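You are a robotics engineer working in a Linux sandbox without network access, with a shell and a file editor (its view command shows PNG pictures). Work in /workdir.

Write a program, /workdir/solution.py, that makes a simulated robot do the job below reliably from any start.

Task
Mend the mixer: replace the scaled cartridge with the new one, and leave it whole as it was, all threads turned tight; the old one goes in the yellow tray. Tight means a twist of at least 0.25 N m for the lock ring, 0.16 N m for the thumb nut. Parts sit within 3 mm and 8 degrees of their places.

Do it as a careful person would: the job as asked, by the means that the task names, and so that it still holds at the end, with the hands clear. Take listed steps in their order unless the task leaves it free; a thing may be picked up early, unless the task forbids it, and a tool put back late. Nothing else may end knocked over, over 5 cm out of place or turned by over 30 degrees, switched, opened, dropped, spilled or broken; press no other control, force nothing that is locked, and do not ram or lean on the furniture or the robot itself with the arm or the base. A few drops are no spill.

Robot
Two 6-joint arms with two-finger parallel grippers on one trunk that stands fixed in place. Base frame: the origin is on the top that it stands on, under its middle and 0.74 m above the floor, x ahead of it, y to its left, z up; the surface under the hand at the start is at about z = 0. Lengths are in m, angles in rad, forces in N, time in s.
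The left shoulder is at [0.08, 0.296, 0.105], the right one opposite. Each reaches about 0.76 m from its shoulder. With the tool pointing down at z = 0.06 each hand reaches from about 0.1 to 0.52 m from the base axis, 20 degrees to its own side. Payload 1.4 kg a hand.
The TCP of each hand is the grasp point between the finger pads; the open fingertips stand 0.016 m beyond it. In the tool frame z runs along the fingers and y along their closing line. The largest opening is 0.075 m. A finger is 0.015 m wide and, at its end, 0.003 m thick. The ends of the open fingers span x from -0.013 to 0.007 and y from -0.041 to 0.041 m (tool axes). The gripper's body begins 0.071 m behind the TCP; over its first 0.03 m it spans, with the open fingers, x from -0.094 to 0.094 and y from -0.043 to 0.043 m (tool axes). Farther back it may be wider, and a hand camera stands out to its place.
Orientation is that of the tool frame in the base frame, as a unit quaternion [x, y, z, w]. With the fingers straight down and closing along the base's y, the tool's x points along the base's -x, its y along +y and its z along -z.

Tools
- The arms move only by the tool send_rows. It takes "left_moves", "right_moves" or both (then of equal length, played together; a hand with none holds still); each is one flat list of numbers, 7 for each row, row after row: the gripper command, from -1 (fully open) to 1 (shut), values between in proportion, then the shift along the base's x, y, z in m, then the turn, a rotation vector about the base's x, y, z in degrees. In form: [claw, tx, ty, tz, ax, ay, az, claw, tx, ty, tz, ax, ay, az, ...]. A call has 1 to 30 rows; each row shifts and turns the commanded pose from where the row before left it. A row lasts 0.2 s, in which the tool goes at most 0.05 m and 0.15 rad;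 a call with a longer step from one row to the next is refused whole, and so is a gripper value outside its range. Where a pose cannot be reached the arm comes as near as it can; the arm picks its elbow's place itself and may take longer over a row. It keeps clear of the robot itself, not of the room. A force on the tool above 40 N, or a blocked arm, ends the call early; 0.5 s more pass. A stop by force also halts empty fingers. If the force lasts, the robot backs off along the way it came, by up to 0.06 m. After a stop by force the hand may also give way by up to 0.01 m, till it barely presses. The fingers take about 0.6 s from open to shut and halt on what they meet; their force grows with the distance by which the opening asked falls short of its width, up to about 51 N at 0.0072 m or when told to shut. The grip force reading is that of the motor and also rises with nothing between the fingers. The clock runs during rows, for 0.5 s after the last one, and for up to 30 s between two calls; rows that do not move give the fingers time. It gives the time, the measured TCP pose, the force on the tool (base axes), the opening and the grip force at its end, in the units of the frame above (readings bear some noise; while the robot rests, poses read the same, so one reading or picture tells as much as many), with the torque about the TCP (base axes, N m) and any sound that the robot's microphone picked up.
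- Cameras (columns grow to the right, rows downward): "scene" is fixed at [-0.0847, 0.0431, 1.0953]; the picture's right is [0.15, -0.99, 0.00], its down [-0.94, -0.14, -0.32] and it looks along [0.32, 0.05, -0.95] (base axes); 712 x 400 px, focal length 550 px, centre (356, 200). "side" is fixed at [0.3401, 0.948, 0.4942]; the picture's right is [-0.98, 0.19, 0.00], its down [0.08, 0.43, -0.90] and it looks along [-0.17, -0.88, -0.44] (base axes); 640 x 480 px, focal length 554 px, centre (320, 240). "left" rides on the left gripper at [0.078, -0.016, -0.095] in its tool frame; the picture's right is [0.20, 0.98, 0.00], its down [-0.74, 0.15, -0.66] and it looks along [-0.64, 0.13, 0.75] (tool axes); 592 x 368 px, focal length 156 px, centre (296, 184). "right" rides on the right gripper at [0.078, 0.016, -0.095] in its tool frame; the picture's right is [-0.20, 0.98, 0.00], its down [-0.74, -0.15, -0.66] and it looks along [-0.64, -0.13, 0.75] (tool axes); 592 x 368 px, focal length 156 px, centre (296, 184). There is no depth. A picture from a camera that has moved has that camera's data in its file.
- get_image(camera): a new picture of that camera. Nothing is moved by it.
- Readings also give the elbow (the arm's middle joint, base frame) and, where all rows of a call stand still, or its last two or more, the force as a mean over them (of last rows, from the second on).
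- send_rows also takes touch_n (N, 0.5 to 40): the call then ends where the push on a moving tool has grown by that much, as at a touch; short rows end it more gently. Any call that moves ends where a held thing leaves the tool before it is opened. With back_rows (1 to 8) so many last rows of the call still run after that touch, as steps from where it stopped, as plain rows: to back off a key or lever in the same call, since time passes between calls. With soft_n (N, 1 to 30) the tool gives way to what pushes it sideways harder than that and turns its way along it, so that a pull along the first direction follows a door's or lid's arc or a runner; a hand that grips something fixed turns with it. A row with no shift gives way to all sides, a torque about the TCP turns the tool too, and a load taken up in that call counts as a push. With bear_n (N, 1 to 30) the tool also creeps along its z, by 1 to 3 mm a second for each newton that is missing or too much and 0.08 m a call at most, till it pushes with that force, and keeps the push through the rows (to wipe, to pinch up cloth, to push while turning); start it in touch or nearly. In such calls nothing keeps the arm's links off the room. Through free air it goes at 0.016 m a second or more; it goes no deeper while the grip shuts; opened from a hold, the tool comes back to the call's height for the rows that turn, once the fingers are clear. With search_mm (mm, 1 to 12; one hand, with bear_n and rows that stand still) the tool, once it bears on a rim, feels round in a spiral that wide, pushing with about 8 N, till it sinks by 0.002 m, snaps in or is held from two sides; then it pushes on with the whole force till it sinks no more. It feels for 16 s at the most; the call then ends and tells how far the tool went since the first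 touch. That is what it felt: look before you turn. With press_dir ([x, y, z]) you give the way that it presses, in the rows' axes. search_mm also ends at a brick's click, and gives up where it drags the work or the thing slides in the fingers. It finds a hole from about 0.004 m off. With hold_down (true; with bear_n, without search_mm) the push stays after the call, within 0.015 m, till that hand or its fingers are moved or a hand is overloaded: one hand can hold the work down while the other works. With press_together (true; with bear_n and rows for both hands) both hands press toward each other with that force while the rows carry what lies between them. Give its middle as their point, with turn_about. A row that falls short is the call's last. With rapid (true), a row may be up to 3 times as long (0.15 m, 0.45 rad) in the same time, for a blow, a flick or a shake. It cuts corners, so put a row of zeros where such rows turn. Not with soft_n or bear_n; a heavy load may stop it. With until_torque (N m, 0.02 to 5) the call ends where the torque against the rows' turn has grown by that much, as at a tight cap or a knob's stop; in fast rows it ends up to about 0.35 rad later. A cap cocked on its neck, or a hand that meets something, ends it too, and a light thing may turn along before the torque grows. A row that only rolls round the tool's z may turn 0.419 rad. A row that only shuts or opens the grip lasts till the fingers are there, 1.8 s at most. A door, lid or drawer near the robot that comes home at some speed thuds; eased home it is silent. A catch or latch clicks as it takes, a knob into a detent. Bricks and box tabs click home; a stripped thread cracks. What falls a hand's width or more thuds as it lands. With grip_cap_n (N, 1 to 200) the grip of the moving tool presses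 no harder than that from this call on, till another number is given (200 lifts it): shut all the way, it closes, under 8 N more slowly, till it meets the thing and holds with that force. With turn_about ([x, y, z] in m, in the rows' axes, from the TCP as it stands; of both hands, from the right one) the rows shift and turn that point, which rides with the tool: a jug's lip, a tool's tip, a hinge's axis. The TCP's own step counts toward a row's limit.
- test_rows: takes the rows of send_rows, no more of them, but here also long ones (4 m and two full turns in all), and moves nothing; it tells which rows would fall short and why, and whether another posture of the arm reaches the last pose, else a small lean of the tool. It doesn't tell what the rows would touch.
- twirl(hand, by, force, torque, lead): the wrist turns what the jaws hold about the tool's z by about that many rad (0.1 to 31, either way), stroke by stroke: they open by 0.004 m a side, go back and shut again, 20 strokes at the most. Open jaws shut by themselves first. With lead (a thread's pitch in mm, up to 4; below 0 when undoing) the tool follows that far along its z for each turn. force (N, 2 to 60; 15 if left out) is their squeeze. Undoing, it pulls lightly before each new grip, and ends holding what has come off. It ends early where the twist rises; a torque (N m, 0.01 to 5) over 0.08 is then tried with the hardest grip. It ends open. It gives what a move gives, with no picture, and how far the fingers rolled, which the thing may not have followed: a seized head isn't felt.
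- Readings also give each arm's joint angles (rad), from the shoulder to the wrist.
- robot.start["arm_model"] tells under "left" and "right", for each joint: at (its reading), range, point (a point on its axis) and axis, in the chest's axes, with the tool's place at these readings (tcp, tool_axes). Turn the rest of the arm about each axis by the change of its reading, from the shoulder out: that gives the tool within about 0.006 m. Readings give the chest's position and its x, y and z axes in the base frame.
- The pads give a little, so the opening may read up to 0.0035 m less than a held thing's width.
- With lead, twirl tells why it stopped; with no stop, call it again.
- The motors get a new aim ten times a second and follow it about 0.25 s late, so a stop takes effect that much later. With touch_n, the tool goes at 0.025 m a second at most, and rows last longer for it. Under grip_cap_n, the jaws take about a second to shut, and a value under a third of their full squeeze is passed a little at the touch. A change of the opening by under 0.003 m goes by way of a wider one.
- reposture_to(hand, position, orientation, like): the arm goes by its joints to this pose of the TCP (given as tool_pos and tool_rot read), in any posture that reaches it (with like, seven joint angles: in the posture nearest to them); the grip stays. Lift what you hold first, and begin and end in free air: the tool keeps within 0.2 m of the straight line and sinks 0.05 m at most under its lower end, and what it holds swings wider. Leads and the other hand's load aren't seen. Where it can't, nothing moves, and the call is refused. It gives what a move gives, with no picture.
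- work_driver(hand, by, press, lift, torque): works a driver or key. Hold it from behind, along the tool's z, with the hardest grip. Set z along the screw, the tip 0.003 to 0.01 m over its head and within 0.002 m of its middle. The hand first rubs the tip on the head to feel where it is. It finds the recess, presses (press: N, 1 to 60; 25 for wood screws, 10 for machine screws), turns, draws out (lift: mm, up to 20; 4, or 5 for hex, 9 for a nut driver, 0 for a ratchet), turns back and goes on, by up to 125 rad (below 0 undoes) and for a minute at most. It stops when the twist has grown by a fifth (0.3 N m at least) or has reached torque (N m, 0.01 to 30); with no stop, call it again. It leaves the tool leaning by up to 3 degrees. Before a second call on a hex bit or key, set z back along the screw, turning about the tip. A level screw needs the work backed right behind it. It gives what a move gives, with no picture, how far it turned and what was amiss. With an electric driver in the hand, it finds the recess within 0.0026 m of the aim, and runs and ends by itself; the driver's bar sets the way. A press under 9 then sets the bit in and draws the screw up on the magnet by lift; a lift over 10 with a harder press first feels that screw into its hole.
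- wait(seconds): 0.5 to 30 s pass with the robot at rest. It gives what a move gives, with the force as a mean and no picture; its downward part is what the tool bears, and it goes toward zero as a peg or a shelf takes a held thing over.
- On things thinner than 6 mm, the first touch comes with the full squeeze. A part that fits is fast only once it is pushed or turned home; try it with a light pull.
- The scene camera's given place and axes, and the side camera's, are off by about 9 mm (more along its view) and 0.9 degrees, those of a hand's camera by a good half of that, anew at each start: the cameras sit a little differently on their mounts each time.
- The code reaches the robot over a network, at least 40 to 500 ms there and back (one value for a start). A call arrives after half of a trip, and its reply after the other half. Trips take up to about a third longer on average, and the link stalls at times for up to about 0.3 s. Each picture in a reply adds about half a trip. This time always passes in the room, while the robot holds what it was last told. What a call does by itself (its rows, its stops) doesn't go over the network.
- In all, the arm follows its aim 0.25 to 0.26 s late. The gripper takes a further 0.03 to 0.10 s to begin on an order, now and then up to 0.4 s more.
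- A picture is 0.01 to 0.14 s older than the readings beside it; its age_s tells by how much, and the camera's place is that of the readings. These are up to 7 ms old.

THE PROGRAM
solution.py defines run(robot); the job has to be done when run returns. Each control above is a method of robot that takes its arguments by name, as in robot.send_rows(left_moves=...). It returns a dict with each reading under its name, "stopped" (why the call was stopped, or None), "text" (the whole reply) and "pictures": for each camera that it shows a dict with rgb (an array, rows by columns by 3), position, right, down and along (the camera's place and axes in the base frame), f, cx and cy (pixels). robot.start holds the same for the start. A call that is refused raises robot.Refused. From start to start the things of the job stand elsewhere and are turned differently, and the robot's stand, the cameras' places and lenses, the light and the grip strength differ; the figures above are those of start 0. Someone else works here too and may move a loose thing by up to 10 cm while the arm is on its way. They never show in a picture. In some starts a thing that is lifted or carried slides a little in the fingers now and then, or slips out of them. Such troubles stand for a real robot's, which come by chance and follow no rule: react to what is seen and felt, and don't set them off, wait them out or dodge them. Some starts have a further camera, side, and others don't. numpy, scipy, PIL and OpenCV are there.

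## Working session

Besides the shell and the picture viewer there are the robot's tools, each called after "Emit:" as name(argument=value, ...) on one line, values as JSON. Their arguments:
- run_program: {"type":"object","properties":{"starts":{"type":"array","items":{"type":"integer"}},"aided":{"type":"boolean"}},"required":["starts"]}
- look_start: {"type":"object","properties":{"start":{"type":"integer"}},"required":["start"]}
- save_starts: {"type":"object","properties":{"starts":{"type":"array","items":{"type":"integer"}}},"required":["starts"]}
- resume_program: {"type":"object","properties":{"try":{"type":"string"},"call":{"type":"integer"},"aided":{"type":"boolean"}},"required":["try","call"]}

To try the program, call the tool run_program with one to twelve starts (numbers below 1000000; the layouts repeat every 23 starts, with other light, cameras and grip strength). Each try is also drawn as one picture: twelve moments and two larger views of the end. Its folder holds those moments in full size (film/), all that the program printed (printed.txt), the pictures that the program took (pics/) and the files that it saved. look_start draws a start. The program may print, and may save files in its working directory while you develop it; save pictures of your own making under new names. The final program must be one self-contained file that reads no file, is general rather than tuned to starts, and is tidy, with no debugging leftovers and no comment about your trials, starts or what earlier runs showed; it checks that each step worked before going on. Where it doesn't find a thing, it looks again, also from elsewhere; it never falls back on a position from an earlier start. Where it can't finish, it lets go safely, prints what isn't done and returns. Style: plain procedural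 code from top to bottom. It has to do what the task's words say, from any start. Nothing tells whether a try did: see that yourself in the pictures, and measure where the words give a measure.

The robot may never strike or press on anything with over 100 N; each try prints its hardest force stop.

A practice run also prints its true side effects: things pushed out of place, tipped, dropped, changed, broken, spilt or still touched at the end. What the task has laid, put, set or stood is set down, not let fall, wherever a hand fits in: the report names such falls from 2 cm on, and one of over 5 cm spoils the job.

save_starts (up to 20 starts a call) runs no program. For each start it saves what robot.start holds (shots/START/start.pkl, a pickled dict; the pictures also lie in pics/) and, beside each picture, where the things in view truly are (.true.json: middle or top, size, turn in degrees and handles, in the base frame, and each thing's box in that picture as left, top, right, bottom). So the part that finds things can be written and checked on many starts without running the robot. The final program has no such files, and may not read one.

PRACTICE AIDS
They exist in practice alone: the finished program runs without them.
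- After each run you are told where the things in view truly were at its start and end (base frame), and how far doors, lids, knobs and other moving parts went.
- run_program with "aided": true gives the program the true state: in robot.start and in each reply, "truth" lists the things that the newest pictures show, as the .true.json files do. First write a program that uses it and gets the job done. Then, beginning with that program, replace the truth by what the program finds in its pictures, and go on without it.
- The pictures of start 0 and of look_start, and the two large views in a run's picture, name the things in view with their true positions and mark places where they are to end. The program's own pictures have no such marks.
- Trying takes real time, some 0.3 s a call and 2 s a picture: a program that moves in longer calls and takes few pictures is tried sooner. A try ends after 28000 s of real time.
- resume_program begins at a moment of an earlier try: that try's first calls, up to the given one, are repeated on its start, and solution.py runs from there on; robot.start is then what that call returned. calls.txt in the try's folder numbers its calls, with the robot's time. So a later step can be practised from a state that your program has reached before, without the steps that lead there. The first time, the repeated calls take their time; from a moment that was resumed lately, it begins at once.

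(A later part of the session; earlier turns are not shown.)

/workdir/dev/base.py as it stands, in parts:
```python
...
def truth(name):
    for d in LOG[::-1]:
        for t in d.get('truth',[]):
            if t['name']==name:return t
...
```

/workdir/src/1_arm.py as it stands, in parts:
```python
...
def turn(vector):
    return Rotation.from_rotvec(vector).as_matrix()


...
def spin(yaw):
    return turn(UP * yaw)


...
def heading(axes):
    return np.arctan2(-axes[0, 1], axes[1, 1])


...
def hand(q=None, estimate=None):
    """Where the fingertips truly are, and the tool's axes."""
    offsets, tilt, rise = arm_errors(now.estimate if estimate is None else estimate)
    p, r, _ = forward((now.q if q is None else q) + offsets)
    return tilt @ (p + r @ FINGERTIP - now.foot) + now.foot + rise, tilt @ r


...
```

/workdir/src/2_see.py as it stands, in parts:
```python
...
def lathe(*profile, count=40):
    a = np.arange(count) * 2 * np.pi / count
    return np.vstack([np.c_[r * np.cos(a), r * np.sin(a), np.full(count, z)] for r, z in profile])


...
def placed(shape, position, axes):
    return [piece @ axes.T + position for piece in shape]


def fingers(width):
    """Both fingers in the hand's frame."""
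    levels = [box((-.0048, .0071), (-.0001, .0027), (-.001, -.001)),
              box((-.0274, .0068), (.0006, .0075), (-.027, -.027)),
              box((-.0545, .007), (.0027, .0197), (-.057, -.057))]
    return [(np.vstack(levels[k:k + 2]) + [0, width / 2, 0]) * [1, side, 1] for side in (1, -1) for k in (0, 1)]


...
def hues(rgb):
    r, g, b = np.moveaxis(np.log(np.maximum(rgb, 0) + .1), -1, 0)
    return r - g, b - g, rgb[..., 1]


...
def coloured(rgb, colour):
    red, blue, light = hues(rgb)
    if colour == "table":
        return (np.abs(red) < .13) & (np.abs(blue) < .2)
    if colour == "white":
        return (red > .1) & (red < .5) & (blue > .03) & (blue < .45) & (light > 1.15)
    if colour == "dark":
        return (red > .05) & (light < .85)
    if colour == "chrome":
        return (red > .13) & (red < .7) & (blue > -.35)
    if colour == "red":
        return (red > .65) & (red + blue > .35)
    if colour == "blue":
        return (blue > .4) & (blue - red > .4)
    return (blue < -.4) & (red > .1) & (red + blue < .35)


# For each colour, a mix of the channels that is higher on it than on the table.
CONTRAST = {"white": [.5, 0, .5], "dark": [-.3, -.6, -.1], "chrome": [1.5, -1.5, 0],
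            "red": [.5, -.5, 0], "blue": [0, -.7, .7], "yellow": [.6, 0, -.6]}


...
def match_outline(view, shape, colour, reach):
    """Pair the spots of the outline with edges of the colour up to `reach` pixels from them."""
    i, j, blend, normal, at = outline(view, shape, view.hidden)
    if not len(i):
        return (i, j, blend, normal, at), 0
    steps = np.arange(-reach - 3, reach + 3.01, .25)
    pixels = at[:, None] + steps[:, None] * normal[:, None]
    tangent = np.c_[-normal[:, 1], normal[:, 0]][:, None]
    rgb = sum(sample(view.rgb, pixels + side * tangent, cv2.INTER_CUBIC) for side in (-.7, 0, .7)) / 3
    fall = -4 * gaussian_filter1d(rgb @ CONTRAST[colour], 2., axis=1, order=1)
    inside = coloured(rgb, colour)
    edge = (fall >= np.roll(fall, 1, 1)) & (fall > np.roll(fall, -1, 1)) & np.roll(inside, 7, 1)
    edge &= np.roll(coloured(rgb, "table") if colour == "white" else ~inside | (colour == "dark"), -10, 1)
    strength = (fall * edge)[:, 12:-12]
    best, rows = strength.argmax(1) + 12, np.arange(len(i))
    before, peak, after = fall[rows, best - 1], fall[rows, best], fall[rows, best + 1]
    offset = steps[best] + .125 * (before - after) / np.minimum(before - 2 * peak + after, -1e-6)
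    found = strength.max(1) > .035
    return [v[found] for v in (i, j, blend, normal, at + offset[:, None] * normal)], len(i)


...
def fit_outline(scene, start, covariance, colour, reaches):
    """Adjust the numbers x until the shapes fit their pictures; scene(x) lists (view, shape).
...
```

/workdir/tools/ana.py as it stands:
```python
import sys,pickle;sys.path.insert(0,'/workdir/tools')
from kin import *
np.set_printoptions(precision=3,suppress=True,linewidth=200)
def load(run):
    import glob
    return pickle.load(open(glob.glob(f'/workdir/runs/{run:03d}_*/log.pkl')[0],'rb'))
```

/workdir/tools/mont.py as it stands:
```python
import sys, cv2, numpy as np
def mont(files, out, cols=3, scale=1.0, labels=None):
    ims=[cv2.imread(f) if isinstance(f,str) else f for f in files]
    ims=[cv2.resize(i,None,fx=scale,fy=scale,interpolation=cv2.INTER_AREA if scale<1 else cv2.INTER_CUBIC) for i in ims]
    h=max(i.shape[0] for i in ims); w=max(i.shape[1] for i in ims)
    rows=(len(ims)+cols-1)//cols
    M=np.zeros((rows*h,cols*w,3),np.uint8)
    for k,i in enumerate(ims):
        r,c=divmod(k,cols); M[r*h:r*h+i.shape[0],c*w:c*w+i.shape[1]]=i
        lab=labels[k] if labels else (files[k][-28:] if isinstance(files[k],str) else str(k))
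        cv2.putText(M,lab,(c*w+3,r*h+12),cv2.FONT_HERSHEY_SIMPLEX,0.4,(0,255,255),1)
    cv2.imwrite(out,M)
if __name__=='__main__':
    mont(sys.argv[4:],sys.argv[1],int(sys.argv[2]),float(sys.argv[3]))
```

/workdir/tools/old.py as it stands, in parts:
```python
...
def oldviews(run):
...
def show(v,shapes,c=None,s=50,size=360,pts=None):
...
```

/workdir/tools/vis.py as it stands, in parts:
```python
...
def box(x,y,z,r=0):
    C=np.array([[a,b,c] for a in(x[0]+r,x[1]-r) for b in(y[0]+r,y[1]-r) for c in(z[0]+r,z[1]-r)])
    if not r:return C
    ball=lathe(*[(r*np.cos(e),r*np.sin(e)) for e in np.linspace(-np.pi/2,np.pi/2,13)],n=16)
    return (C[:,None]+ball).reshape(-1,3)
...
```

View /workdir/v/a.png

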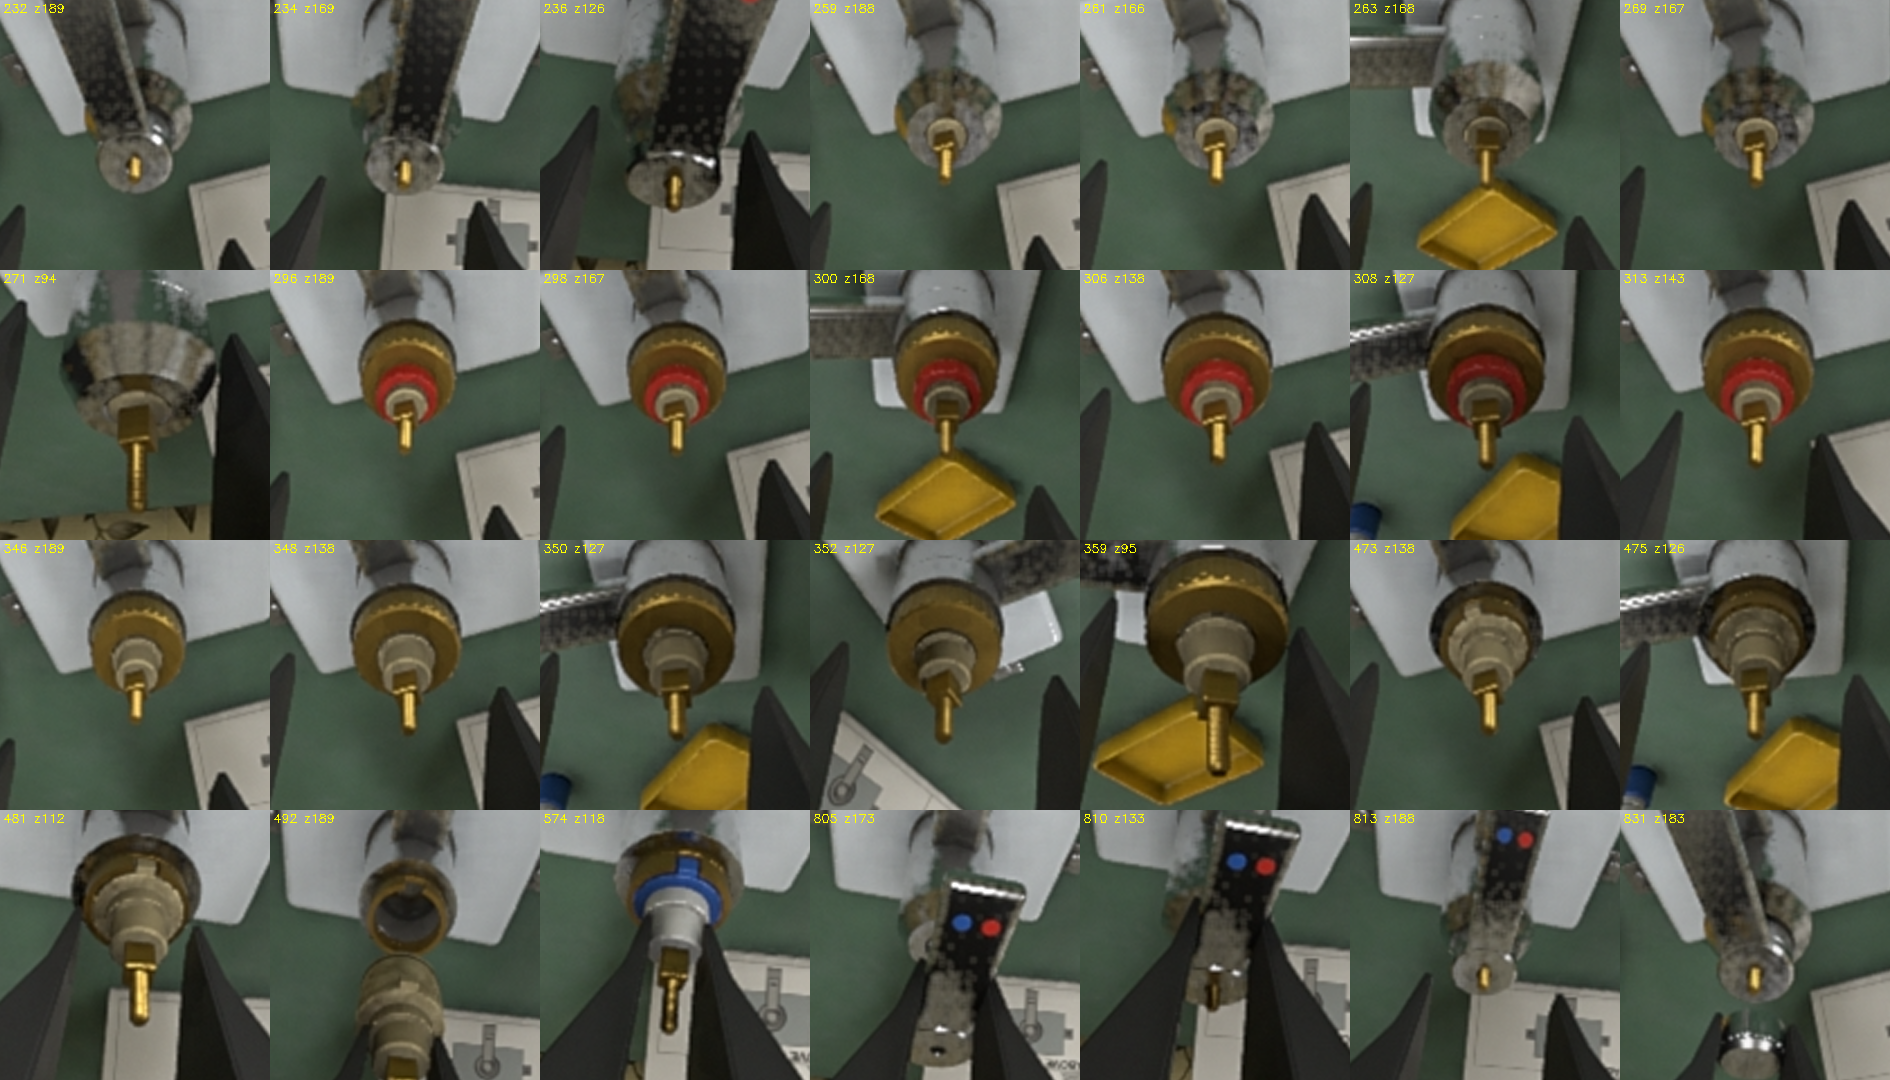

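```bash
cd /workdir; tail -3 runs/023_start20/printed.txt | cut -c1-700; cat > /tmp/o.py <<'E'
exec(open('/workdir/tools/old.py').read())
V={}
for r in (15,16,17,19,20,21,22,23):V.update(oldviews(r))
def fit(name,ns,colour,shape,d0,sd,cz,yaw0=0,tilt=0,s=45,reaches=(6,4,3,2,1.5)):
    vs=[V[n] for n in ns];t=vs[0].truth[name];c=np.array(t['centre']);c[2]=0
    R=lambda x:spin(x[3])@turn([0,x[4],0])
    if name=='mixer handle': yaw0=deg(t['yaw']+90);c=c+spin(yaw0)@[.032,0,0];c[2]=.003
    def scene(x):return [(v,placed(shape(x[5:]),x[:3],R(x))) for v in vs]
    o=fit_outline(scene,np.r_[c,yaw0,tilt,d0],np.diag(np.r_[.005,.005,.003,.1,.05*(tilt!=0)+1e-5,sd]**2),colour,reaches)
    print(name,ns,'d',np.round((o.x[:3]-c)*1000,1),np.round(np.degrees(o.x[3:5]-[yaw0,0]),1),'dims',np.round(o.x[5:]*1000,1),'sd',np.round(np.sqrt(np.diag(o.covariance))[5:]*1000,2),o.count,round(o.share,2))
    for v,sh in scene(o.x):
        m=match_outline(v,sh,colour,1.5)[0];ims.append(show(v,[sh],None,s,300,m[4]))
ims=[]
fit('lock ring',(587,589,591),'yellow',lambda d:[lathe((d[0],0),(d[0],d[1]),(d[2],.016))],[.0235,.014,.0225],[.001,.001,.001],0)
fit('limit collar',(726,728,730),'red',lambda d:[lathe((d[0],0),(d[0],d[1]))],[.0145,.009],[.001,.001],0,s=30)
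fit('cover dome',(756,758,760),'chrome',lambda d:[lathe((d[0],d[1]),(d[2],.033))],[.0265,.02,.019],[.001,.003,.002],0)
fit('thumb nut',(818,820,822),'chrome',lambda d:[lathe((d[0],d[1]),(d[2],.016))],[.0125,.014,.011],[.001,.001,.001],0,s=25)
fit('mixer handle',(789,791,793),'chrome',lambda d:[lathe((d[0],.02),(d[0],.019)),box((d[1],0),(-d[2],d[2]),(d[3],d[4]))],[.015,-.08,.011,.014,.018],[.001,.002,.001,.003,.002],0,tilt=-deg(11),s=70)
fit('new cartridge',(509,511,513),'blue',lambda d:[lathe((d[0],d[1]),(d[0],d[2]))],[.017,0,.035],[.001,.002,.001],0,s=60)
mont(ims,'v/a.png',6)
E
python3 /tmp/o.py
```

```text
shift #930 G [  1.5  -2.7 150. ] err [-0.2 -1.9 -1.2] [-1.1 -0.4  3.9] F [-4.   0.8 -0.3] Tz 0.63 w 0.0239 50.7  
   TRUE [('thumb nut', [0.34, 0.15, 0.154], -116.0, 0)]
   TRUE [('limit collar', [0.339, 0.15, 0.116], -88.0, 0), ('mixer handle', [0.308, 0.15, 0.136], -90.0, 0), ('cover dome', [0.34, 0.15, 0.109], -95.0, 0), ('thumb nut', [0.34, 0.15, 0.154], -116.0, 0), ('scaled cartridge', [0.377, -0.076, 0.027], -128.0, 85)]
lock ring (587, 589, 591) d [-0.9  4.5  1.3] [3.5 0. ] dims [24.  14.6 22.7] sd [0.08 0.19 0.14] 95 0.94
limit collar (726, 728, 730) d [-1.2  2.8  3.4] [ 4.5 -0. ] dims [14.3  9. ] sd [0.16 0.49] 19 0.31
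cover dome (756, 758, 760) d [-0.6  0.8  2.6] [ 6.1 -0. ] dims [25.5 18.3 19.2] sd [0.11 0.17 0.14] 76 0.68
thumb nut (818, 820, 822) d [-1.4  3.3  3. ] [2.3 0. ] dims [12.  12.8 10.8] sd [0.12 0.23 0.2 ] 34 0.72
mixer handle (789, 791, 793) d [0.7 5.6 1.1] [ -0.8 -13.3] dims [ 16.4 -76.3  11.   12.7  15.7] sd [0.09 0.39 0.06 0.72 0.48] 89 0.64
new cartridge (509, 511, 513) d [ 7.4  4.3 -5.3] [-3.2  0. ] dims [18.5  0.3 34.3] sd [0.14 0.98 0.87] 36 0.42
```

View /workdir/v/a.png

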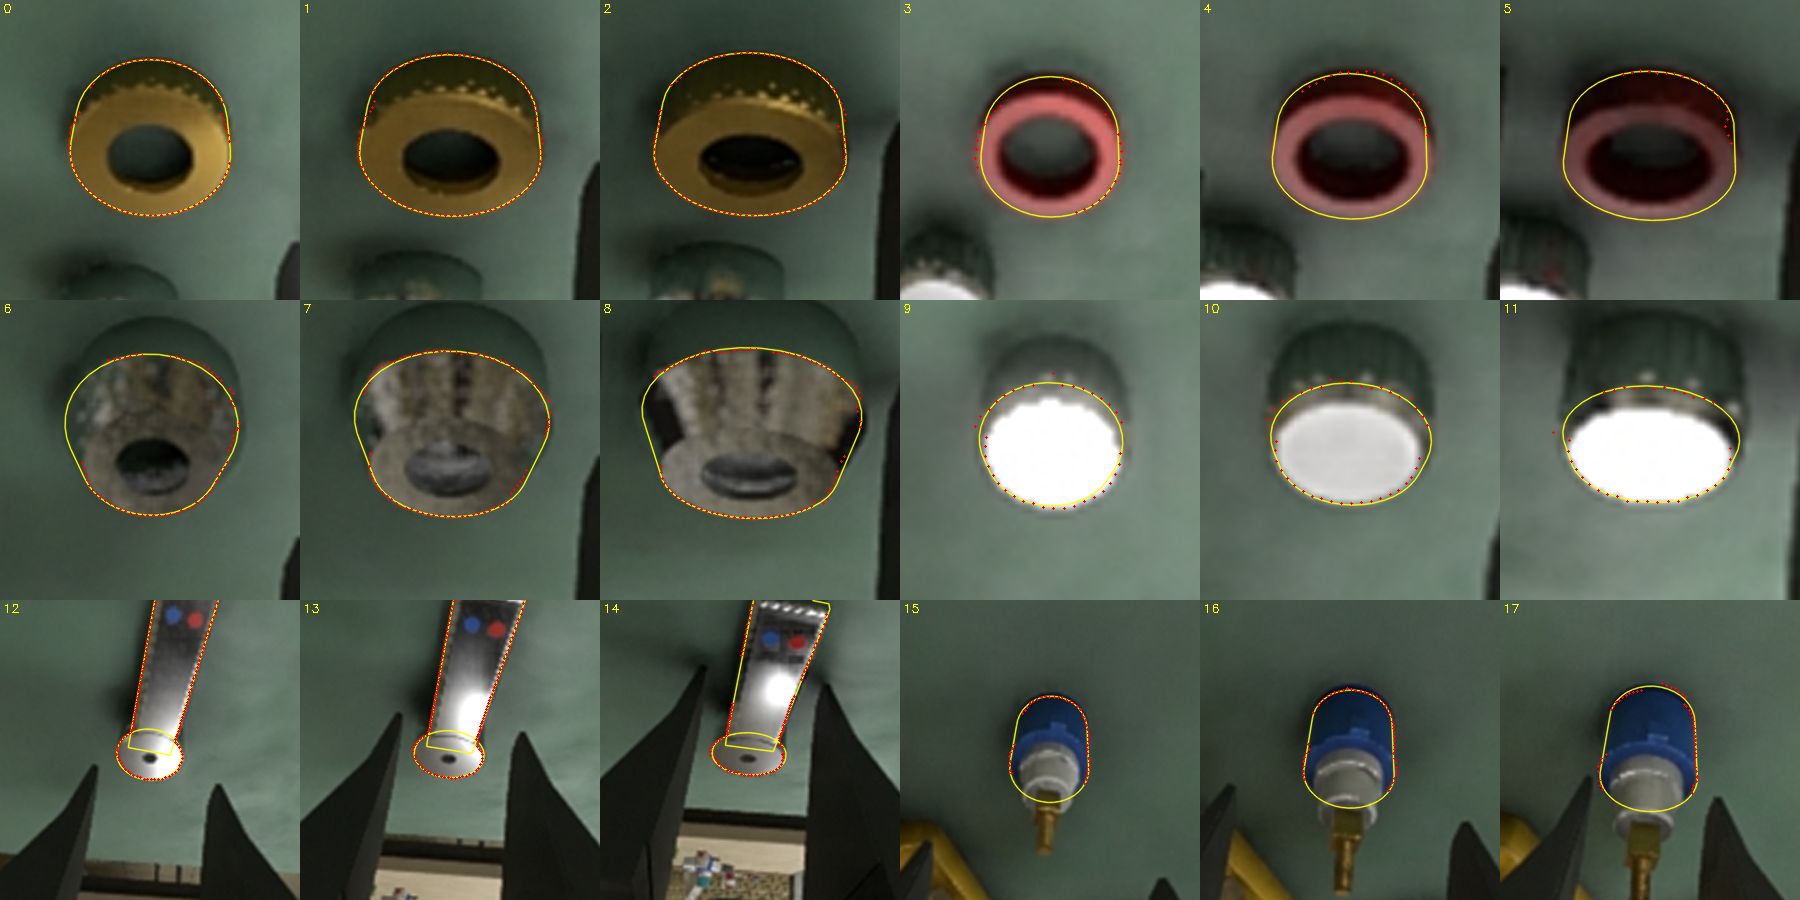

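```bash
cd /workdir; cat > /tmp/o.py <<'E'
exec(open('/workdir/tools/old.py').read())
V={}
for r in (20,21,22,23):V.update(oldviews(r))
H={'lock ring':.016,'limit collar':.009,'cover dome':.033,'thumb nut':.016,'new cartridge':.086,'mixer handle':.02}
def true(name,ns):
    o=[]
    for n in ns:
        v=V[n];t=v.truth[name];c=np.array(t['centre'])-[0,0,H[name]/2];p,R=v.hand;y=heading(R)
        if name=='mixer handle':c+=[.032,0,0]
        o.append(np.r_[(c-p)@spin(y)*1000,t['tilt']])
    o=np.array(o);print(name,'TRUE part rel hand (outward, side, up)',o.mean(0).round(1),o.std(0).round(1));return o.mean(0)[:3]/1000
def fit(name,ns,colour,shape,rel,sz,s=45,tilt=0):
  for n in ns:
    v=V[n];p,R=v.hand;Y=spin(heading(R));z=rel[2] if v.force>5 else rel[2]+V[ref].hand[0][2]-p[2]
    def scene(x):return [(v,placed([q*[1+x[3],1+x[3],1] for q in shape],p+Y@x[:3],Y@turn([0,x[5],0])@spin(x[4])))]
    for sdz,sds in sz:
        o=fit_outline(scene,np.r_[0 if name!='mixer handle' else .03,0,z,0,0,tilt],np.diag(np.r_[.005,.005,sdz,sds,.1*(tilt!=0)+1e-4,.03*(tilt!=0)+1e-4]**2),colour,(8,5,3,2,1.5))
        drift=(p-V[ref].hand[0])@Y
        print('  ',n,np.round((o.x[:3]+(drift if v.force<5 else 0))*1000,1),'scale %.3f'%o.x[3],np.round(np.degrees(o.x[4:]),1) if tilt else '',o.count,round(o.share,2),end=' |')
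    print()
    for v,sh in scene(o.x):
        m=match_outline(v,sh,colour,1.5)[0];ims.append(show(v,[sh],None,s,270,m[4]))
ims=[];sz=[(1e-5,.02),(.005,1e-5)]
ref=591;rel=true('lock ring',(598,600,602,607));fit('lock ring',(587,589,591,593,595,598),'yellow',[lathe((.0235,0),(.0235,.0146),(.0222,.016))],rel,sz)
ref=730;rel=true('limit collar',(737,739,741));fit('limit collar',(726,728,730,732,734,737),'red',[lathe((.0145,0),(.0145,.009))],rel,sz,30)
ref=760;rel=true('cover dome',(767,769,771));fit('cover dome',(756,758,760,762,764,767),'chrome',[lathe((.026,.0185),(.0195,.033))],rel,sz)
ref=822;rel=true('thumb nut',(829,831,833));fit('thumb nut',(818,820,822,824,826,829),'chrome',[lathe((.012,.0135),(.0105,.016))],rel,sz,25)
ref=513;rel=true('new cartridge',(520,522,528));fit('new cartridge',(509,511,513,515,517,520),'blue',[lathe((.017,0),(.017,.035))],rel,sz,60)
ref=793;rel=true('mixer handle',(800,802,805));fit('mixer handle',(789,791,793,795,797),'chrome',[lathe((.016,.02),(.016,.019)),box((-.079,0),(-.011,.011),(.013,.016))],rel,sz,70,-deg(11))
mont(ims,'v/a.png',6)
E
python3 /tmp/o.py | tr -s ' '
```

```text
lock ring TRUE part rel hand (outward, side, up) [ 5.5 -0.5 -4.6 0.5] [0.3 0.1 0.2 0.5]
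 587 [ 6.1 1.8 -4.6] scale 0.016 79 0.89 | 587 [ 4.6 1.6 -2.8] scale -0.000 79 0.89 |
 589 [ 5.8 1.8 -4.6] scale 0.020 95 0.97 | 589 [ 4.2 1.6 -3. ] scale 0.000 95 0.97 |
 591 [ 6. 1.8 -4.6] scale 0.016 94 0.93 | 591 [ 4.7 1.6 -3.5] scale 0.000 95 0.94 |
 593 [ 7.8 0.3 -4.6] scale 0.030 69 1.0 | 593 [ 5.4 -0.1 -2.7] scale 0.000 69 0.99 |
 595 [ 7.7 0.3 -4.6] scale 0.029 66 0.94 | 595 [ 5.3 -0. -2.8] scale -0.000 66 0.96 |
 598 [ 7.5 0.4 -4.6] scale 0.028 64 0.93 | 598 [ 5.2 0.1 -2.8] scale 0.000 65 0.93 |
limit collar TRUE part rel hand (outward, side, up) [ 2.5 -0.7 -2.9 0.7] [0.1 0.1 0.1 0.5]
 726 [ 4.9 0.1 -2.9] scale 0.016 26 0.48 | 726 [ 4.4 0.2 -2.3] scale 0.000 25 0.46 |
 728 [ 3.9 1.1 -2.9] scale -0.043 21 0.38 | 728 [ 10. 2.1 -10.2] scale -0.000 22 0.41 |
 730 [ 5.2 0.1 -2.9] scale -0.014 19 0.31 | 730 [ 8. 0.6 -5.5] scale -0.000 18 0.3 |
 732 [ 4.9 0.6 -2.9] scale 0.003 19 0.5 | 732 [ 2.7 0.2 -0.7] scale -0.000 19 0.51 |
 734 [ 4.2 -0.3 -2.9] scale -0.001 19 0.53 | 734 [ 3.7 -0.4 -2.3] scale -0.000 20 0.54 |
 737 [ 3.8 0.5 -2.9] scale 0.046 37 1.0 | 737 [-0. -0.1 0.3] scale -0.000 36 1.0 |
cover dome TRUE part rel hand (outward, side, up) [ 0.7 -0.9 -5. 0.7] [0.4 0.3 0.3 0.5]
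 756 [ 0.6 0.8 -5. ] scale 0.008 57 0.61 | 756 [ 0.1 0.8 -4.3] scale -0.000 58 0.62 |
 758 [ 1.2 0.1 -5. ] scale 0.013 73 0.72 | 758 [ 0. -0. -4.] scale -0.000 72 0.71 |
 760 [ 2. 0.5 -5. ] scale 0.008 74 0.67 | 760 [ 1.3 0.4 -4.6] scale -0.000 76 0.69 |
 762 [ 2.7 0.1 -5. ] scale 0.020 66 0.85 | 762 [ 1.3 -0.1 -4.1] scale -0.000 66 0.85 |
 764 [ 2.6 0.2 -5. ] scale 0.023 63 0.81 | 764 [ 0.9 -0.1 -3.9] scale -0.000 63 0.81 |
 767 [ 2.3 0.5 -5. ] scale 0.020 47 0.6 | 767 [ 0.3 0.3 -3.6] scale -0.000 48 0.62 |
thumb nut TRUE part rel hand (outward, side, up) [ 2.4 -0.9 -4.3 0. ] [0.1 0.4 0.3 0. ]
 818 [ 5.2 1.3 -4.3] scale 0.059 34 0.81 | 818 [-1. 0.4 3.3] scale 0.000 34 0.81 |
 820 [ 5.4 0.4 -4.3] scale 0.052 35 0.8 | 820 [-0.3 -0.5 0.9] scale 0.000 34 0.76 |
 822 [ 6.7 1.1 -4.3] scale 0.065 31 0.67 | 822 [-0.6 -0.1 0.7] scale -0.000 32 0.68 |
 824 [ 6.5 0.5 -4.3] scale 0.072 29 1.0 | 824 [-1.1 -0.6 0.9] scale 0.000 29 1.0 |
 826 [ 6.5 0.6 -4.3] scale 0.068 26 0.9 | 826 [-1.6 -0.3 1.1] scale 0.000 23 0.79 |
 829 [ 4.4 0.3 -4.3] scale 0.019 21 0.72 | 829 [-9.2 -1.5 4.2] scale 0.000 28 1.0 |
new cartridge TRUE part rel hand (outward, side, up) [ -1.6 -0.2 -45.1 1. ] [0.2 0.2 0.3 0. ]
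 509 [ 3.8 -0.5 -45.1] scale 0.026 41 0.57 | 509 [ 1.5 -0.8 -41.1] scale 0.000 41 0.57 |
 511 [ 3.1 -0.7 -45.1] scale 0.048 47 0.57 | 511 [ -2.5 -1.5 -37. ] scale 0.000 46 0.54 |
 513 [ 0.8 -1.6 -45.1] scale 0.010 42 0.48 | 513 [ -0. -1.7 -44.1] scale -0.000 42 0.48 |
 515 [ 1.4 0.7 -45.1] scale 0.024 42 0.57 | 515 [ -0.9 0.3 -42.1] scale 0.000 41 0.57 |
 517 [ 1.6 1.1 -45.1] scale 0.029 50 0.68 | 517 [ -1.2 0.6 -41.4] scale 0.000 47 0.65 |
 520 [ 1.6 0.8 -45.1] scale 0.033 57 0.77 | 520 [ -1.7 0.2 -40.7] scale 0.000 56 0.77 |
mixer handle TRUE part rel hand (outward, side, up) [30.5 0.1 -7.8 1.3] [0.3 0.2 0.2 0.5]
 789 [44.1 1.3 -7.8] scale 0.049 [ -0.1 -12. ] 127 0.92 | 789 [37.1 0.6 -2.7] scale 0.000 [ -0.1 -11.8] 128 0.93 |
 791 [48.6 1.1 -7.8] scale 0.074 [ -0.4 -11.2] 124 0.91 | 791 [37.8 0. -2.2] scale -0.000 [ -0.3 -11. ] 124 0.92 |
 793 [55.5 1.8 -7.8] scale 0.114 [ -0.1 -11.2] 99 0.76 | 793 [38.7 0.1 -1.8] scale -0.000 [ -0. -10.8] 97 0.73 |
 795 [55.4 2.5 -7.8] scale 0.094 [ -0. -11.1] 42 0.67 | 795 [38.6 0.7 -2.2] scale -0.000 [ -0.2 -11.5] 62 0.91 |
 797 [28.3 1.4 -7.8] scale 0.012 [ -0.2 -10.5] 36 0.42 | 797 [29.7 1. -6. ] scale 0.000 [ -0.4 -10.9] 35 0.44 |
```

View /workdir/v/a.png

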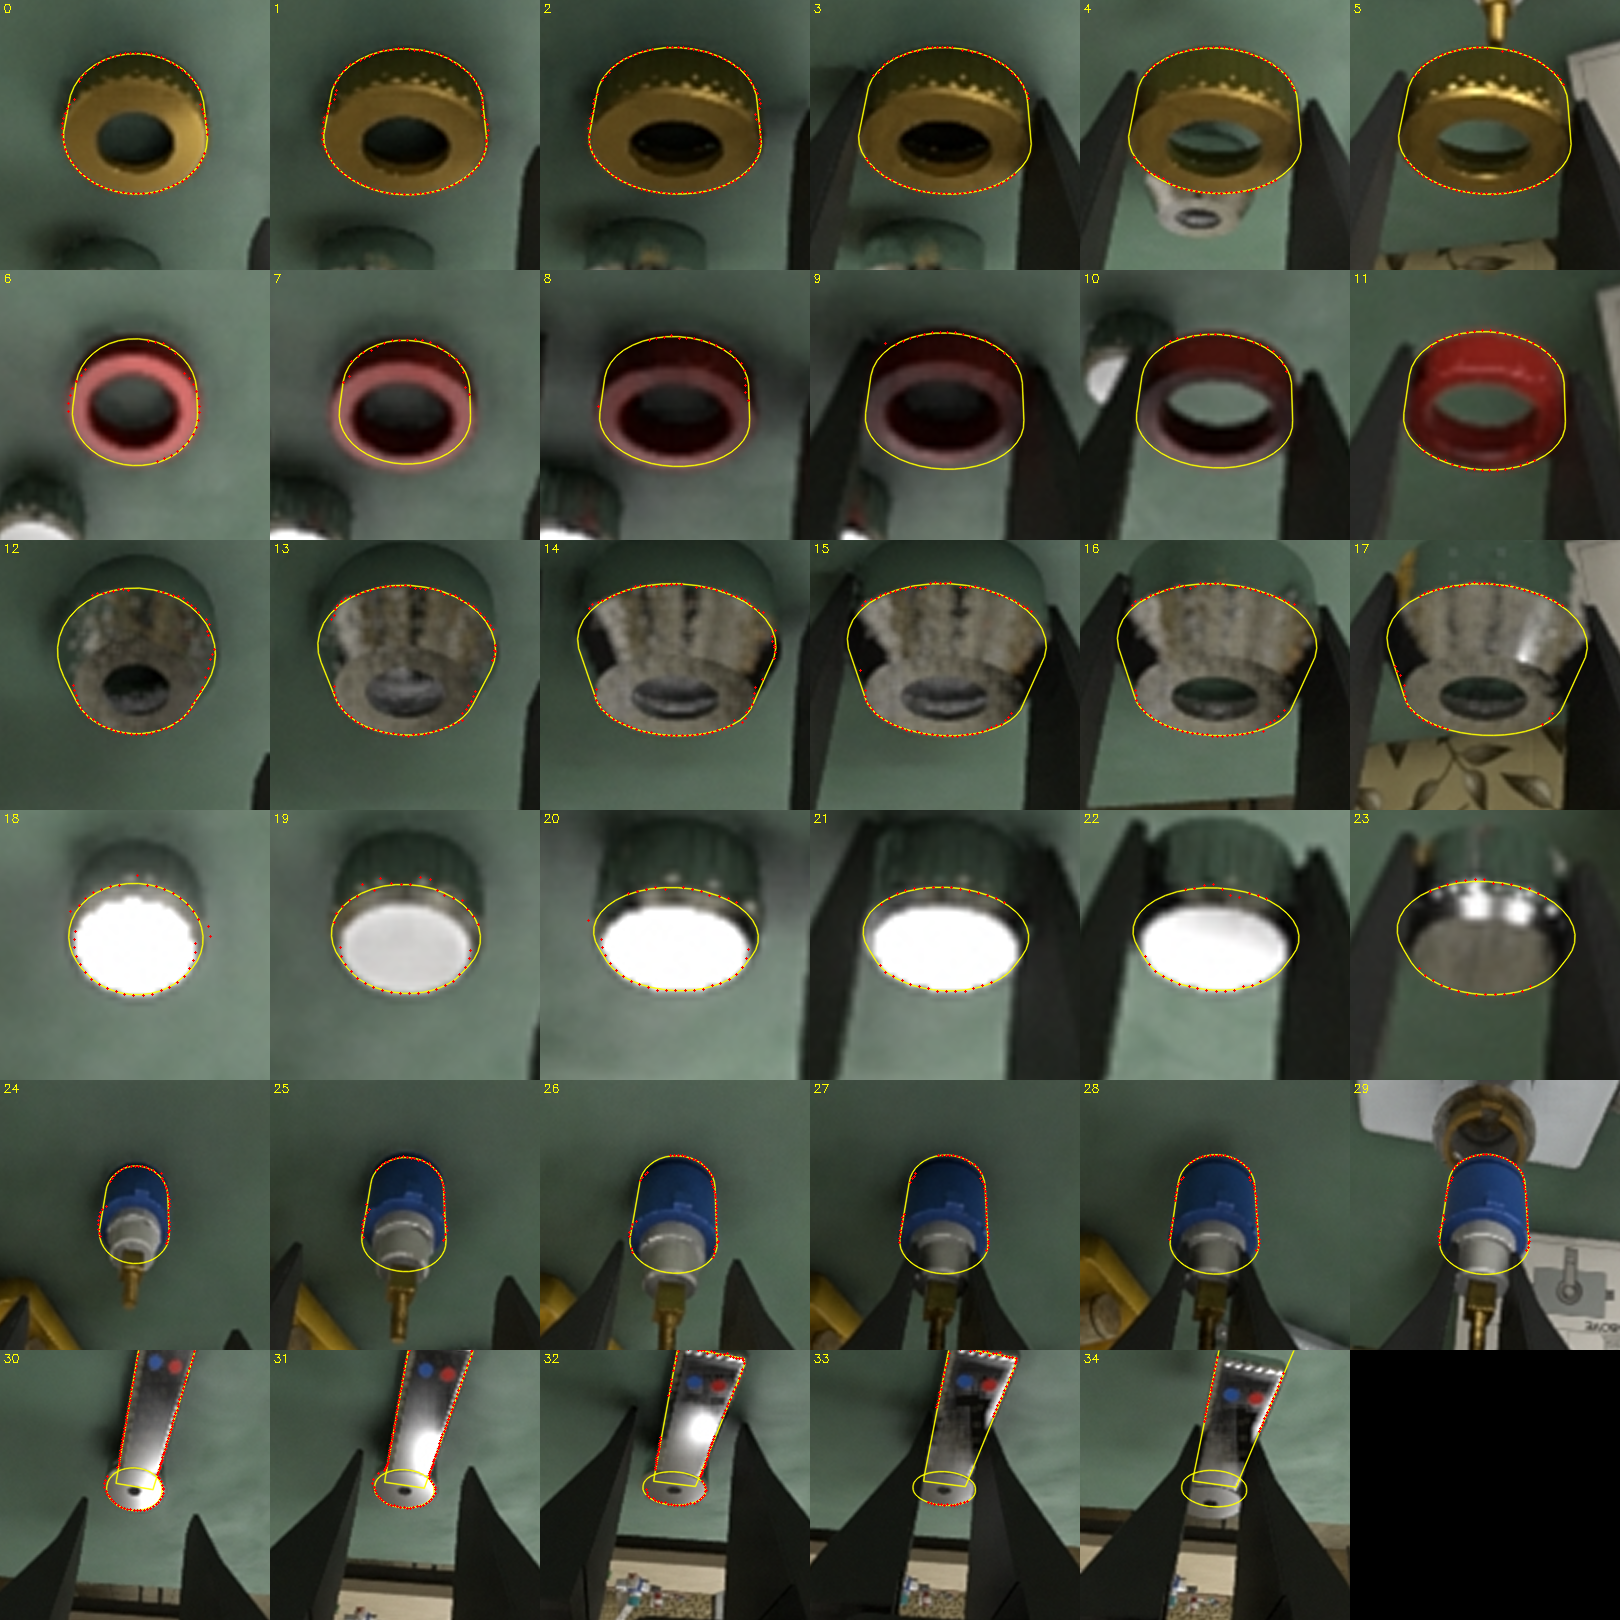

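```bash
cd /workdir; cat > /tmp/o.py <<'E'
exec(open('/workdir/tools/old.py').read())
V={}
for r in (15,16,17,19,20,21,22,23):V.update(oldviews(r))
m=np.array([.34,.15,0]);ims=[]
ns=[296,298,300,302,306,308,310,313,346,348,350,352,354,359];vs=[V[n] for n in ns]
def scene(x):return [(v,placed([lathe((x[3],0),(x[3],.0146),(x[3]-.0013,.016))],x[:3],np.eye(3))) for v in vs]
for v in vs:v.hidden=v.hidden+placed([lathe((.0145,.109),(.0145,.121),(.0095,.125)),lathe((.008,.125),(.008,.138),(.003,.156))],m,np.eye(3))
o=fit_outline(scene,np.r_[m+[0,0,.093],.0235],np.diag(np.r_[.005,.005,.005,.002]**2),'yellow',(4,3,2,1.5))
print('ring',np.round((o.x-[*m,0])*1000,2),np.sqrt(np.diag(o.covariance))*1000)
for v,sh in scene(o.x)[::2]:ims.append(show(v,[sh],None,50,270,match_outline(v,sh,'yellow',1.5)[0][4]))
ns=[259,261,263,265,269,271,296,298,300,302,306,308,310,313,346,348,350,352,354,359,473,475,477];vs=[V[n] for n in ns]
for v in vs:v.hidden=placed(fingers(v.w)+[lathe((.008,.125),(.008,.139))[:]]*0,*v.hand)+placed([lathe((.008,.12),(.008,.14))],m,np.eye(3))
def scene(x):return [(v,placed([lathe((x[3],-.018),(x[3],-.0008),(x[3]-.0008,0))],x[:3],np.eye(3))) for v in vs]
o=fit_outline(scene,np.r_[m+[0,0,.156],.003],np.diag(np.r_[.005,.005,.005,.001]**2),'yellow',(3,2,1.5))
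print('stud',np.round((o.x-[*m,0])*1000,2),np.sqrt(np.diag(o.covariance))*1000)
for v,sh in scene(o.x)[::2]:ims.append(show(v,[sh],None,20,270,match_outline(v,sh,'yellow',1.5)[0][4]))
mont(ims,'v/a.png',7)
for n in (587,589,591,726,728,730,756,758,760,818,820,822):print(n,V[n].hand[0].round(4),[V[n].truth[k]['centre'] for k in ('lock ring','limit collar','cover dome','thumb nut') if k in V[n].truth][0])
E
python3 /tmp/o.py | tr -s ' '
```

```text
ring [ 0.74 0.59 94.47 23.88] [0.03 0.031 0.072 0.023]
stud [ 0.78 0.76 156.9 2.42] [0.043 0.039 0.074 0.035]
587 [0.154 0.474 0.051] [0.155, 0.474, 0.008]
589 [0.153 0.473 0.019] [0.155, 0.474, 0.008]
591 [0.153 0.472 0.006] [0.155, 0.474, 0.008]
726 [0.019 0.513 0.059] [0.34, 0.15, 0.101]
728 [0.019 0.511 0.029] [0.34, 0.15, 0.101]
730 [0.02 0.51 0.004] [0.34, 0.15, 0.101]
756 [0.197 0.564 0.059] [0.34, 0.15, 0.101]
758 [0.197 0.562 0.029] [0.34, 0.15, 0.101]
760 [0.197 0.563 0.006] [0.34, 0.15, 0.101]
818 [0.028 0.56 0.059] [0.339, 0.15, 0.116]
820 [0.029 0.559 0.029] [0.339, 0.15, 0.116]
822 [0.028 0.557 0.005] [0.339, 0.15, 0.116]
```

View /workdir/v/a.png

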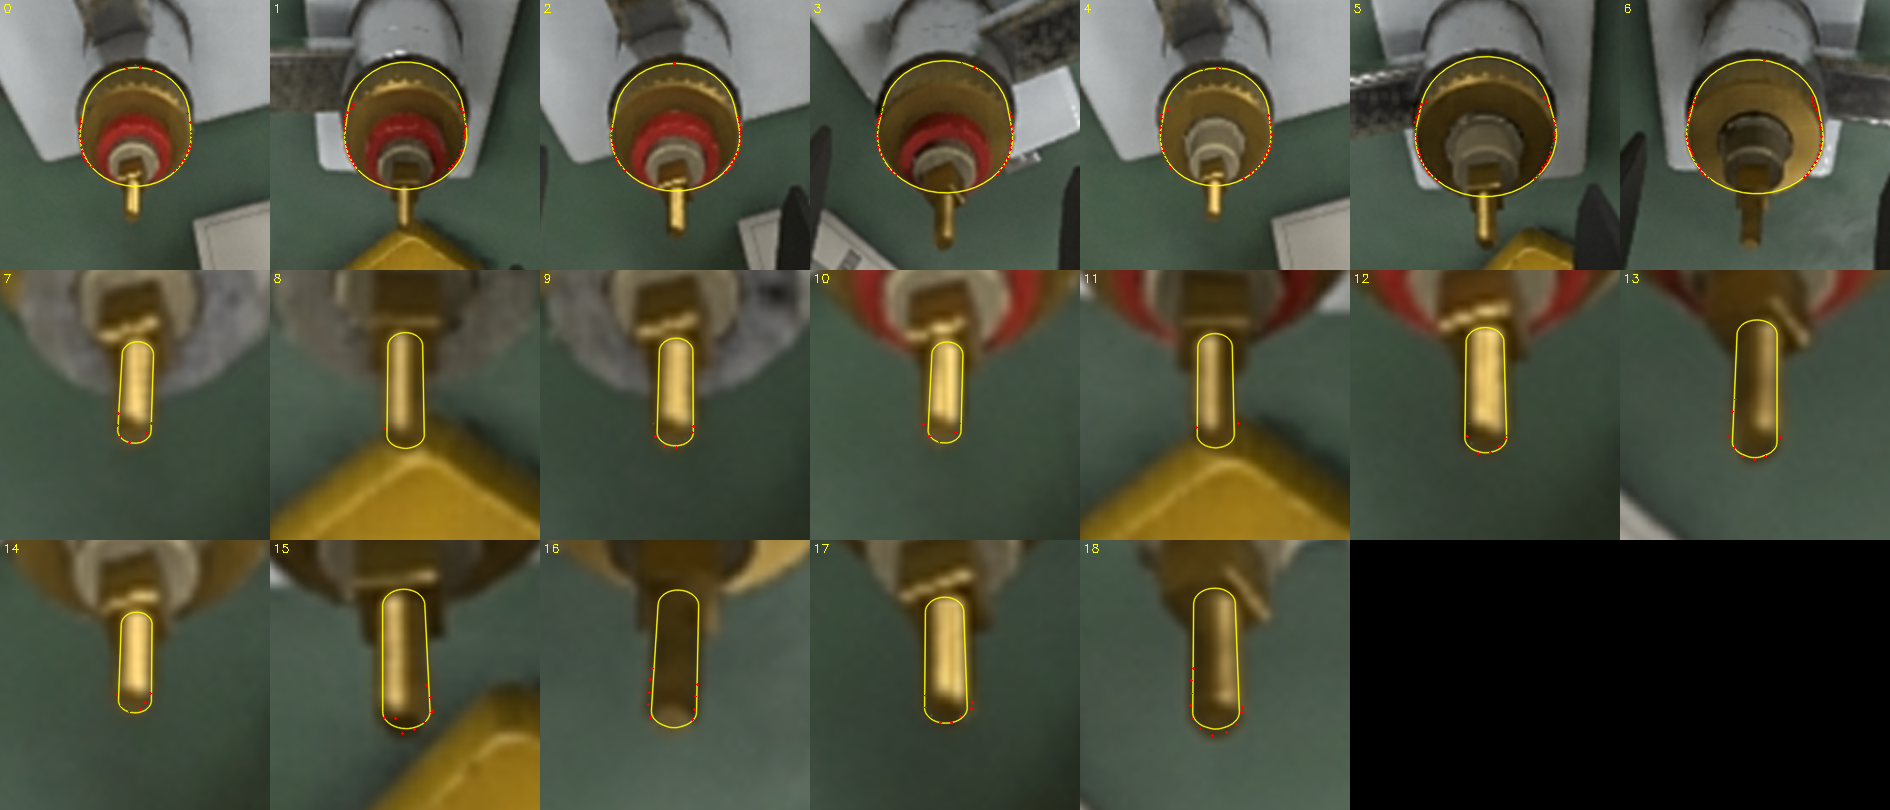

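```bash
cd /workdir
python3 - <<'E'
s=open('/workdir/src/2_see.py').read()
s=s.replace('''# For each colour, a mix of the channels that is higher on it than on the table.
CONTRAST = {"white": [.5, 0, .5], "dark": [-.3, -.6, -.1], "chrome": [1.5, -1.5, 0],
            "red": [.5, -.5, 0], "blue": [0, -.7, .7], "yellow": [.6, 0, -.6]}
''','''def contrast(rgb, colour):
    """A measure that is higher on the colour than on the table."""
    if colour == "chrome":
        return 2 * np.clip(hues(rgb)[0], 0, .22)
    return rgb @ {"white": [.5, 0, .5], "dark": [-.3, -.6, -.1], "blue": [0, -.7, .7], "yellow": [.6, 0, -.6]}[colour]
''').replace('rgb @ CONTRAST[colour]','contrast(rgb, colour)').replace('(red > .13) & (red < .7) & (blue > -.35)','(red > .13) & (blue > -.45)')
open('/workdir/src/2_see.py','w').write(s)
E
cat > /tmp/o.py <<'E'
exec(open('/workdir/tools/old.py').read())
V={}
for r in (20,21,22,23):V.update(oldviews(r))
H={'lock ring':.016,'limit collar':.009,'cover dome':.033,'thumb nut':.016,'new cartridge':.086,'mixer handle':.02}
def true(name,ns):
    o=[]
    for n in ns:
        v=V[n];t=v.truth[name];c=np.array(t['centre'])-[0,0,H[name]/2]+[.0007,.0006,.0012];p,R=v.hand;y=heading(R)
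        if name=='mixer handle':c+=[.032,0,0]
        o.append(np.r_[(c-p)@spin(y)*1000,t['tilt']])
    o=np.array(o);print(name,'TRUE part rel hand (outward, side, up)',o.mean(0).round(1),o.std(0).round(1));return o.mean(0)[:3]/1000
def fit(name,ns,colour,shape,rel,sz,s=45,tilt=0):
  for n in ns:
    v=V[n];p,R=v.hand;Y=spin(heading(R));z=rel[2] if v.force>5 else rel[2]+V[ref].hand[0][2]-p[2]
    def scene(x):return [(v,placed([q*[1+x[3],1+x[3],1] for q in shape],p+Y@x[:3],Y@turn([0,x[5],0])@spin(x[4])))]
    for sdz,sds in sz:
        o=fit_outline(scene,np.r_[0 if name!='mixer handle' else .03,0,z,0,0,tilt],np.diag(np.r_[.005,.005,sdz,sds,.1*(tilt!=0)+1e-4,.03*(tilt!=0)+1e-4]**2),colour,(8,5,3,2,1.5))
        drift=(p-V[ref].hand[0])@Y
        print('  ',n,np.round((o.x[:3]+(drift if v.force<5 else 0))*1000,1),'scale %.3f'%o.x[3],np.round(np.degrees(o.x[4:]),1) if tilt else '',o.count,round(o.share,2),end=' |')
    print()
    for v,sh in scene(o.x):
        m=match_outline(v,sh,colour,1.5)[0];ims.append(show(v,[sh],None,s,270,m[4]))
ims=[];sz=[(.005,1e-5),(1e-5,.02)]
ref=730;rel=true('limit collar',(737,739,741));fit('limit collar',(726,728,730,732,734,737),'chrome',[lathe((.0148,0),(.0148,.009))],rel,sz,30)
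ref=760;rel=true('cover dome',(767,769,771));fit('cover dome',(756,758,760,762,764,767),'chrome',[lathe((.0263,.0185),(.0195,.033))],rel,sz)
ref=822;rel=true('thumb nut',(829,831,833));fit('thumb nut',(818,820,822,824,826,829),'chrome',[lathe((.0125,.0135),(.011,.016))],rel,sz,25)
ref=793;rel=true('mixer handle',(800,802,805));fit('mixer handle',(789,791,793,795,797),'chrome',[lathe((.016,.02),(.016,.019)),box((-.079,0),(-.011,.011),(.013,.016))],rel,sz,70,-deg(11))
mont(ims,'v/a.png',6)
E
python3 /tmp/o.py | tr -s ' '
```

```text
limit collar TRUE part rel hand (outward, side, up) [ 2.8 0.1 -1.7 0.7] [0.1 0.1 0.1 0.5]
 726 [-4.5 -1.2 10.1] scale 0.000 57 0.97 | 726 [ 4.1 0. -1.7] scale 0.105 58 0.98 |
 728 [-4.5 -0.5 7.1] scale 0.000 63 0.98 | 728 [ 3.8 0.7 -1.7] scale 0.099 63 0.98 |
 730 [-3.6 -1. 4.8] scale 0.000 55 0.8 | 730 [ 4. 0.1 -1.7] scale 0.092 55 0.81 |
 732 [-3.3 -0.9 3.7] scale 0.000 37 1.0 | 732 [ 3.1 0. -1.7] scale 0.083 36 1.0 |
 734 [-2.7 -1.1 2.7] scale 0.000 35 1.0 | 734 [ 2.7 -0.4 -1.7] scale 0.067 36 1.0 |
 737 [-6.5 -0.8 5.5] scale 0.000 38 1.0 | 737 [ 2.3 0.5 -1.7] scale 0.115 38 1.0 |
cover dome TRUE part rel hand (outward, side, up) [ 1. -0. -3.8 0.7] [0.4 0.3 0.3 0.5]
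 756 [ 0.1 0.6 -4.1] scale -0.000 57 0.61 | 756 [-0.1 0.6 -3.8] scale -0.003 58 0.62 |
 758 [-0.1 -0.3 -3.7] scale -0.000 76 0.74 | 758 [ 0.1 -0.4 -3.8] scale 0.001 76 0.74 |
 760 [ 1.1 0.1 -4.3] scale -0.000 82 0.74 | 760 [ 0.4 0.1 -3.8] scale -0.010 84 0.76 |
 762 [ 0.9 -0.4 -3.6] scale -0.000 63 0.81 | 762 [ 1.2 -0.3 -3.8] scale 0.004 63 0.81 |
 764 [ 1.1 -0.6 -3.9] scale -0.000 66 0.86 | 764 [ 0.8 -0.6 -3.8] scale -0.004 64 0.83 |
 767 [-0.2 0.1 -3.2] scale -0.000 46 0.59 | 767 [ 0.7 0.2 -3.8] scale 0.008 46 0.6 |
thumb nut TRUE part rel hand (outward, side, up) [ 2.8 -0. -3.1 0. ] [0.1 0.4 0.3 0. ]
 818 [-1.2 0.1 3.7] scale 0.000 43 0.98 | 818 [ 4.3 1. -3.1] scale 0.054 42 0.95 |
 820 [-1. -0.6 1.5] scale -0.000 37 0.79 | 820 [ 4.1 0.1 -3.1] scale 0.042 37 0.8 |
 822 [0.3 0.2 0. ] scale -0.000 37 0.77 | 822 [ 4.9 0.9 -3.1] scale 0.045 35 0.73 |
 824 [-0.8 -0.6 0.8] scale 0.000 28 1.0 | 824 [ 5. 0.3 -3.1] scale 0.055 29 1.0 |
 826 [ 0. -0. 0.2] scale 0.000 26 0.9 | 826 [ 5.2 0.7 -3.1] scale 0.042 26 0.87 |
 829 [-8.7 -1.5 3.8] scale 0.000 28 1.0 | 829 [ 1. -0.3 -3.1] scale 0.095 28 1.0 |
mixer handle TRUE part rel hand (outward, side, up) [31.2 0.7 -6.6 1.3] [0.3 0.2 0.2 0.5]
 789 [32.7 0.6 0.7] scale 0.000 [ 0.6 -9.5] 118 0.83 | 789 [42.8 1.5 -6.6] scale 0.074 [ 0.5 -10. ] 122 0.86 |
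 791 [27.3 -0.9 2.5] scale 0.000 [ -0.8 -13.7] 123 0.79 | 791 [46.2 1.2 -6.6] scale 0.094 [ 0.1 -9.9] 127 0.9 |
 793 [28. -0.9 1.2] scale 0.000 [ -0.7 -12.5] 99 0.66 | 793 [52. 1.6 -6.6] scale 0.124 [ 0. -9.9] 105 0.78 |
 795 [34.5 0.7 -0.8] scale -0.000 [ 0.3 -10.5] 64 0.97 | 795 [52. 2.2 -6.6] scale 0.100 [ 0.2 -9.7] 38 0.61 |
 797 [29.5 1. -3.9] scale 0.000 [ 0. -10.6] 34 0.44 | 797 [27.6 1.4 -6.6] scale 0.018 [ 0.2 -9.6] 35 0.41 |
```

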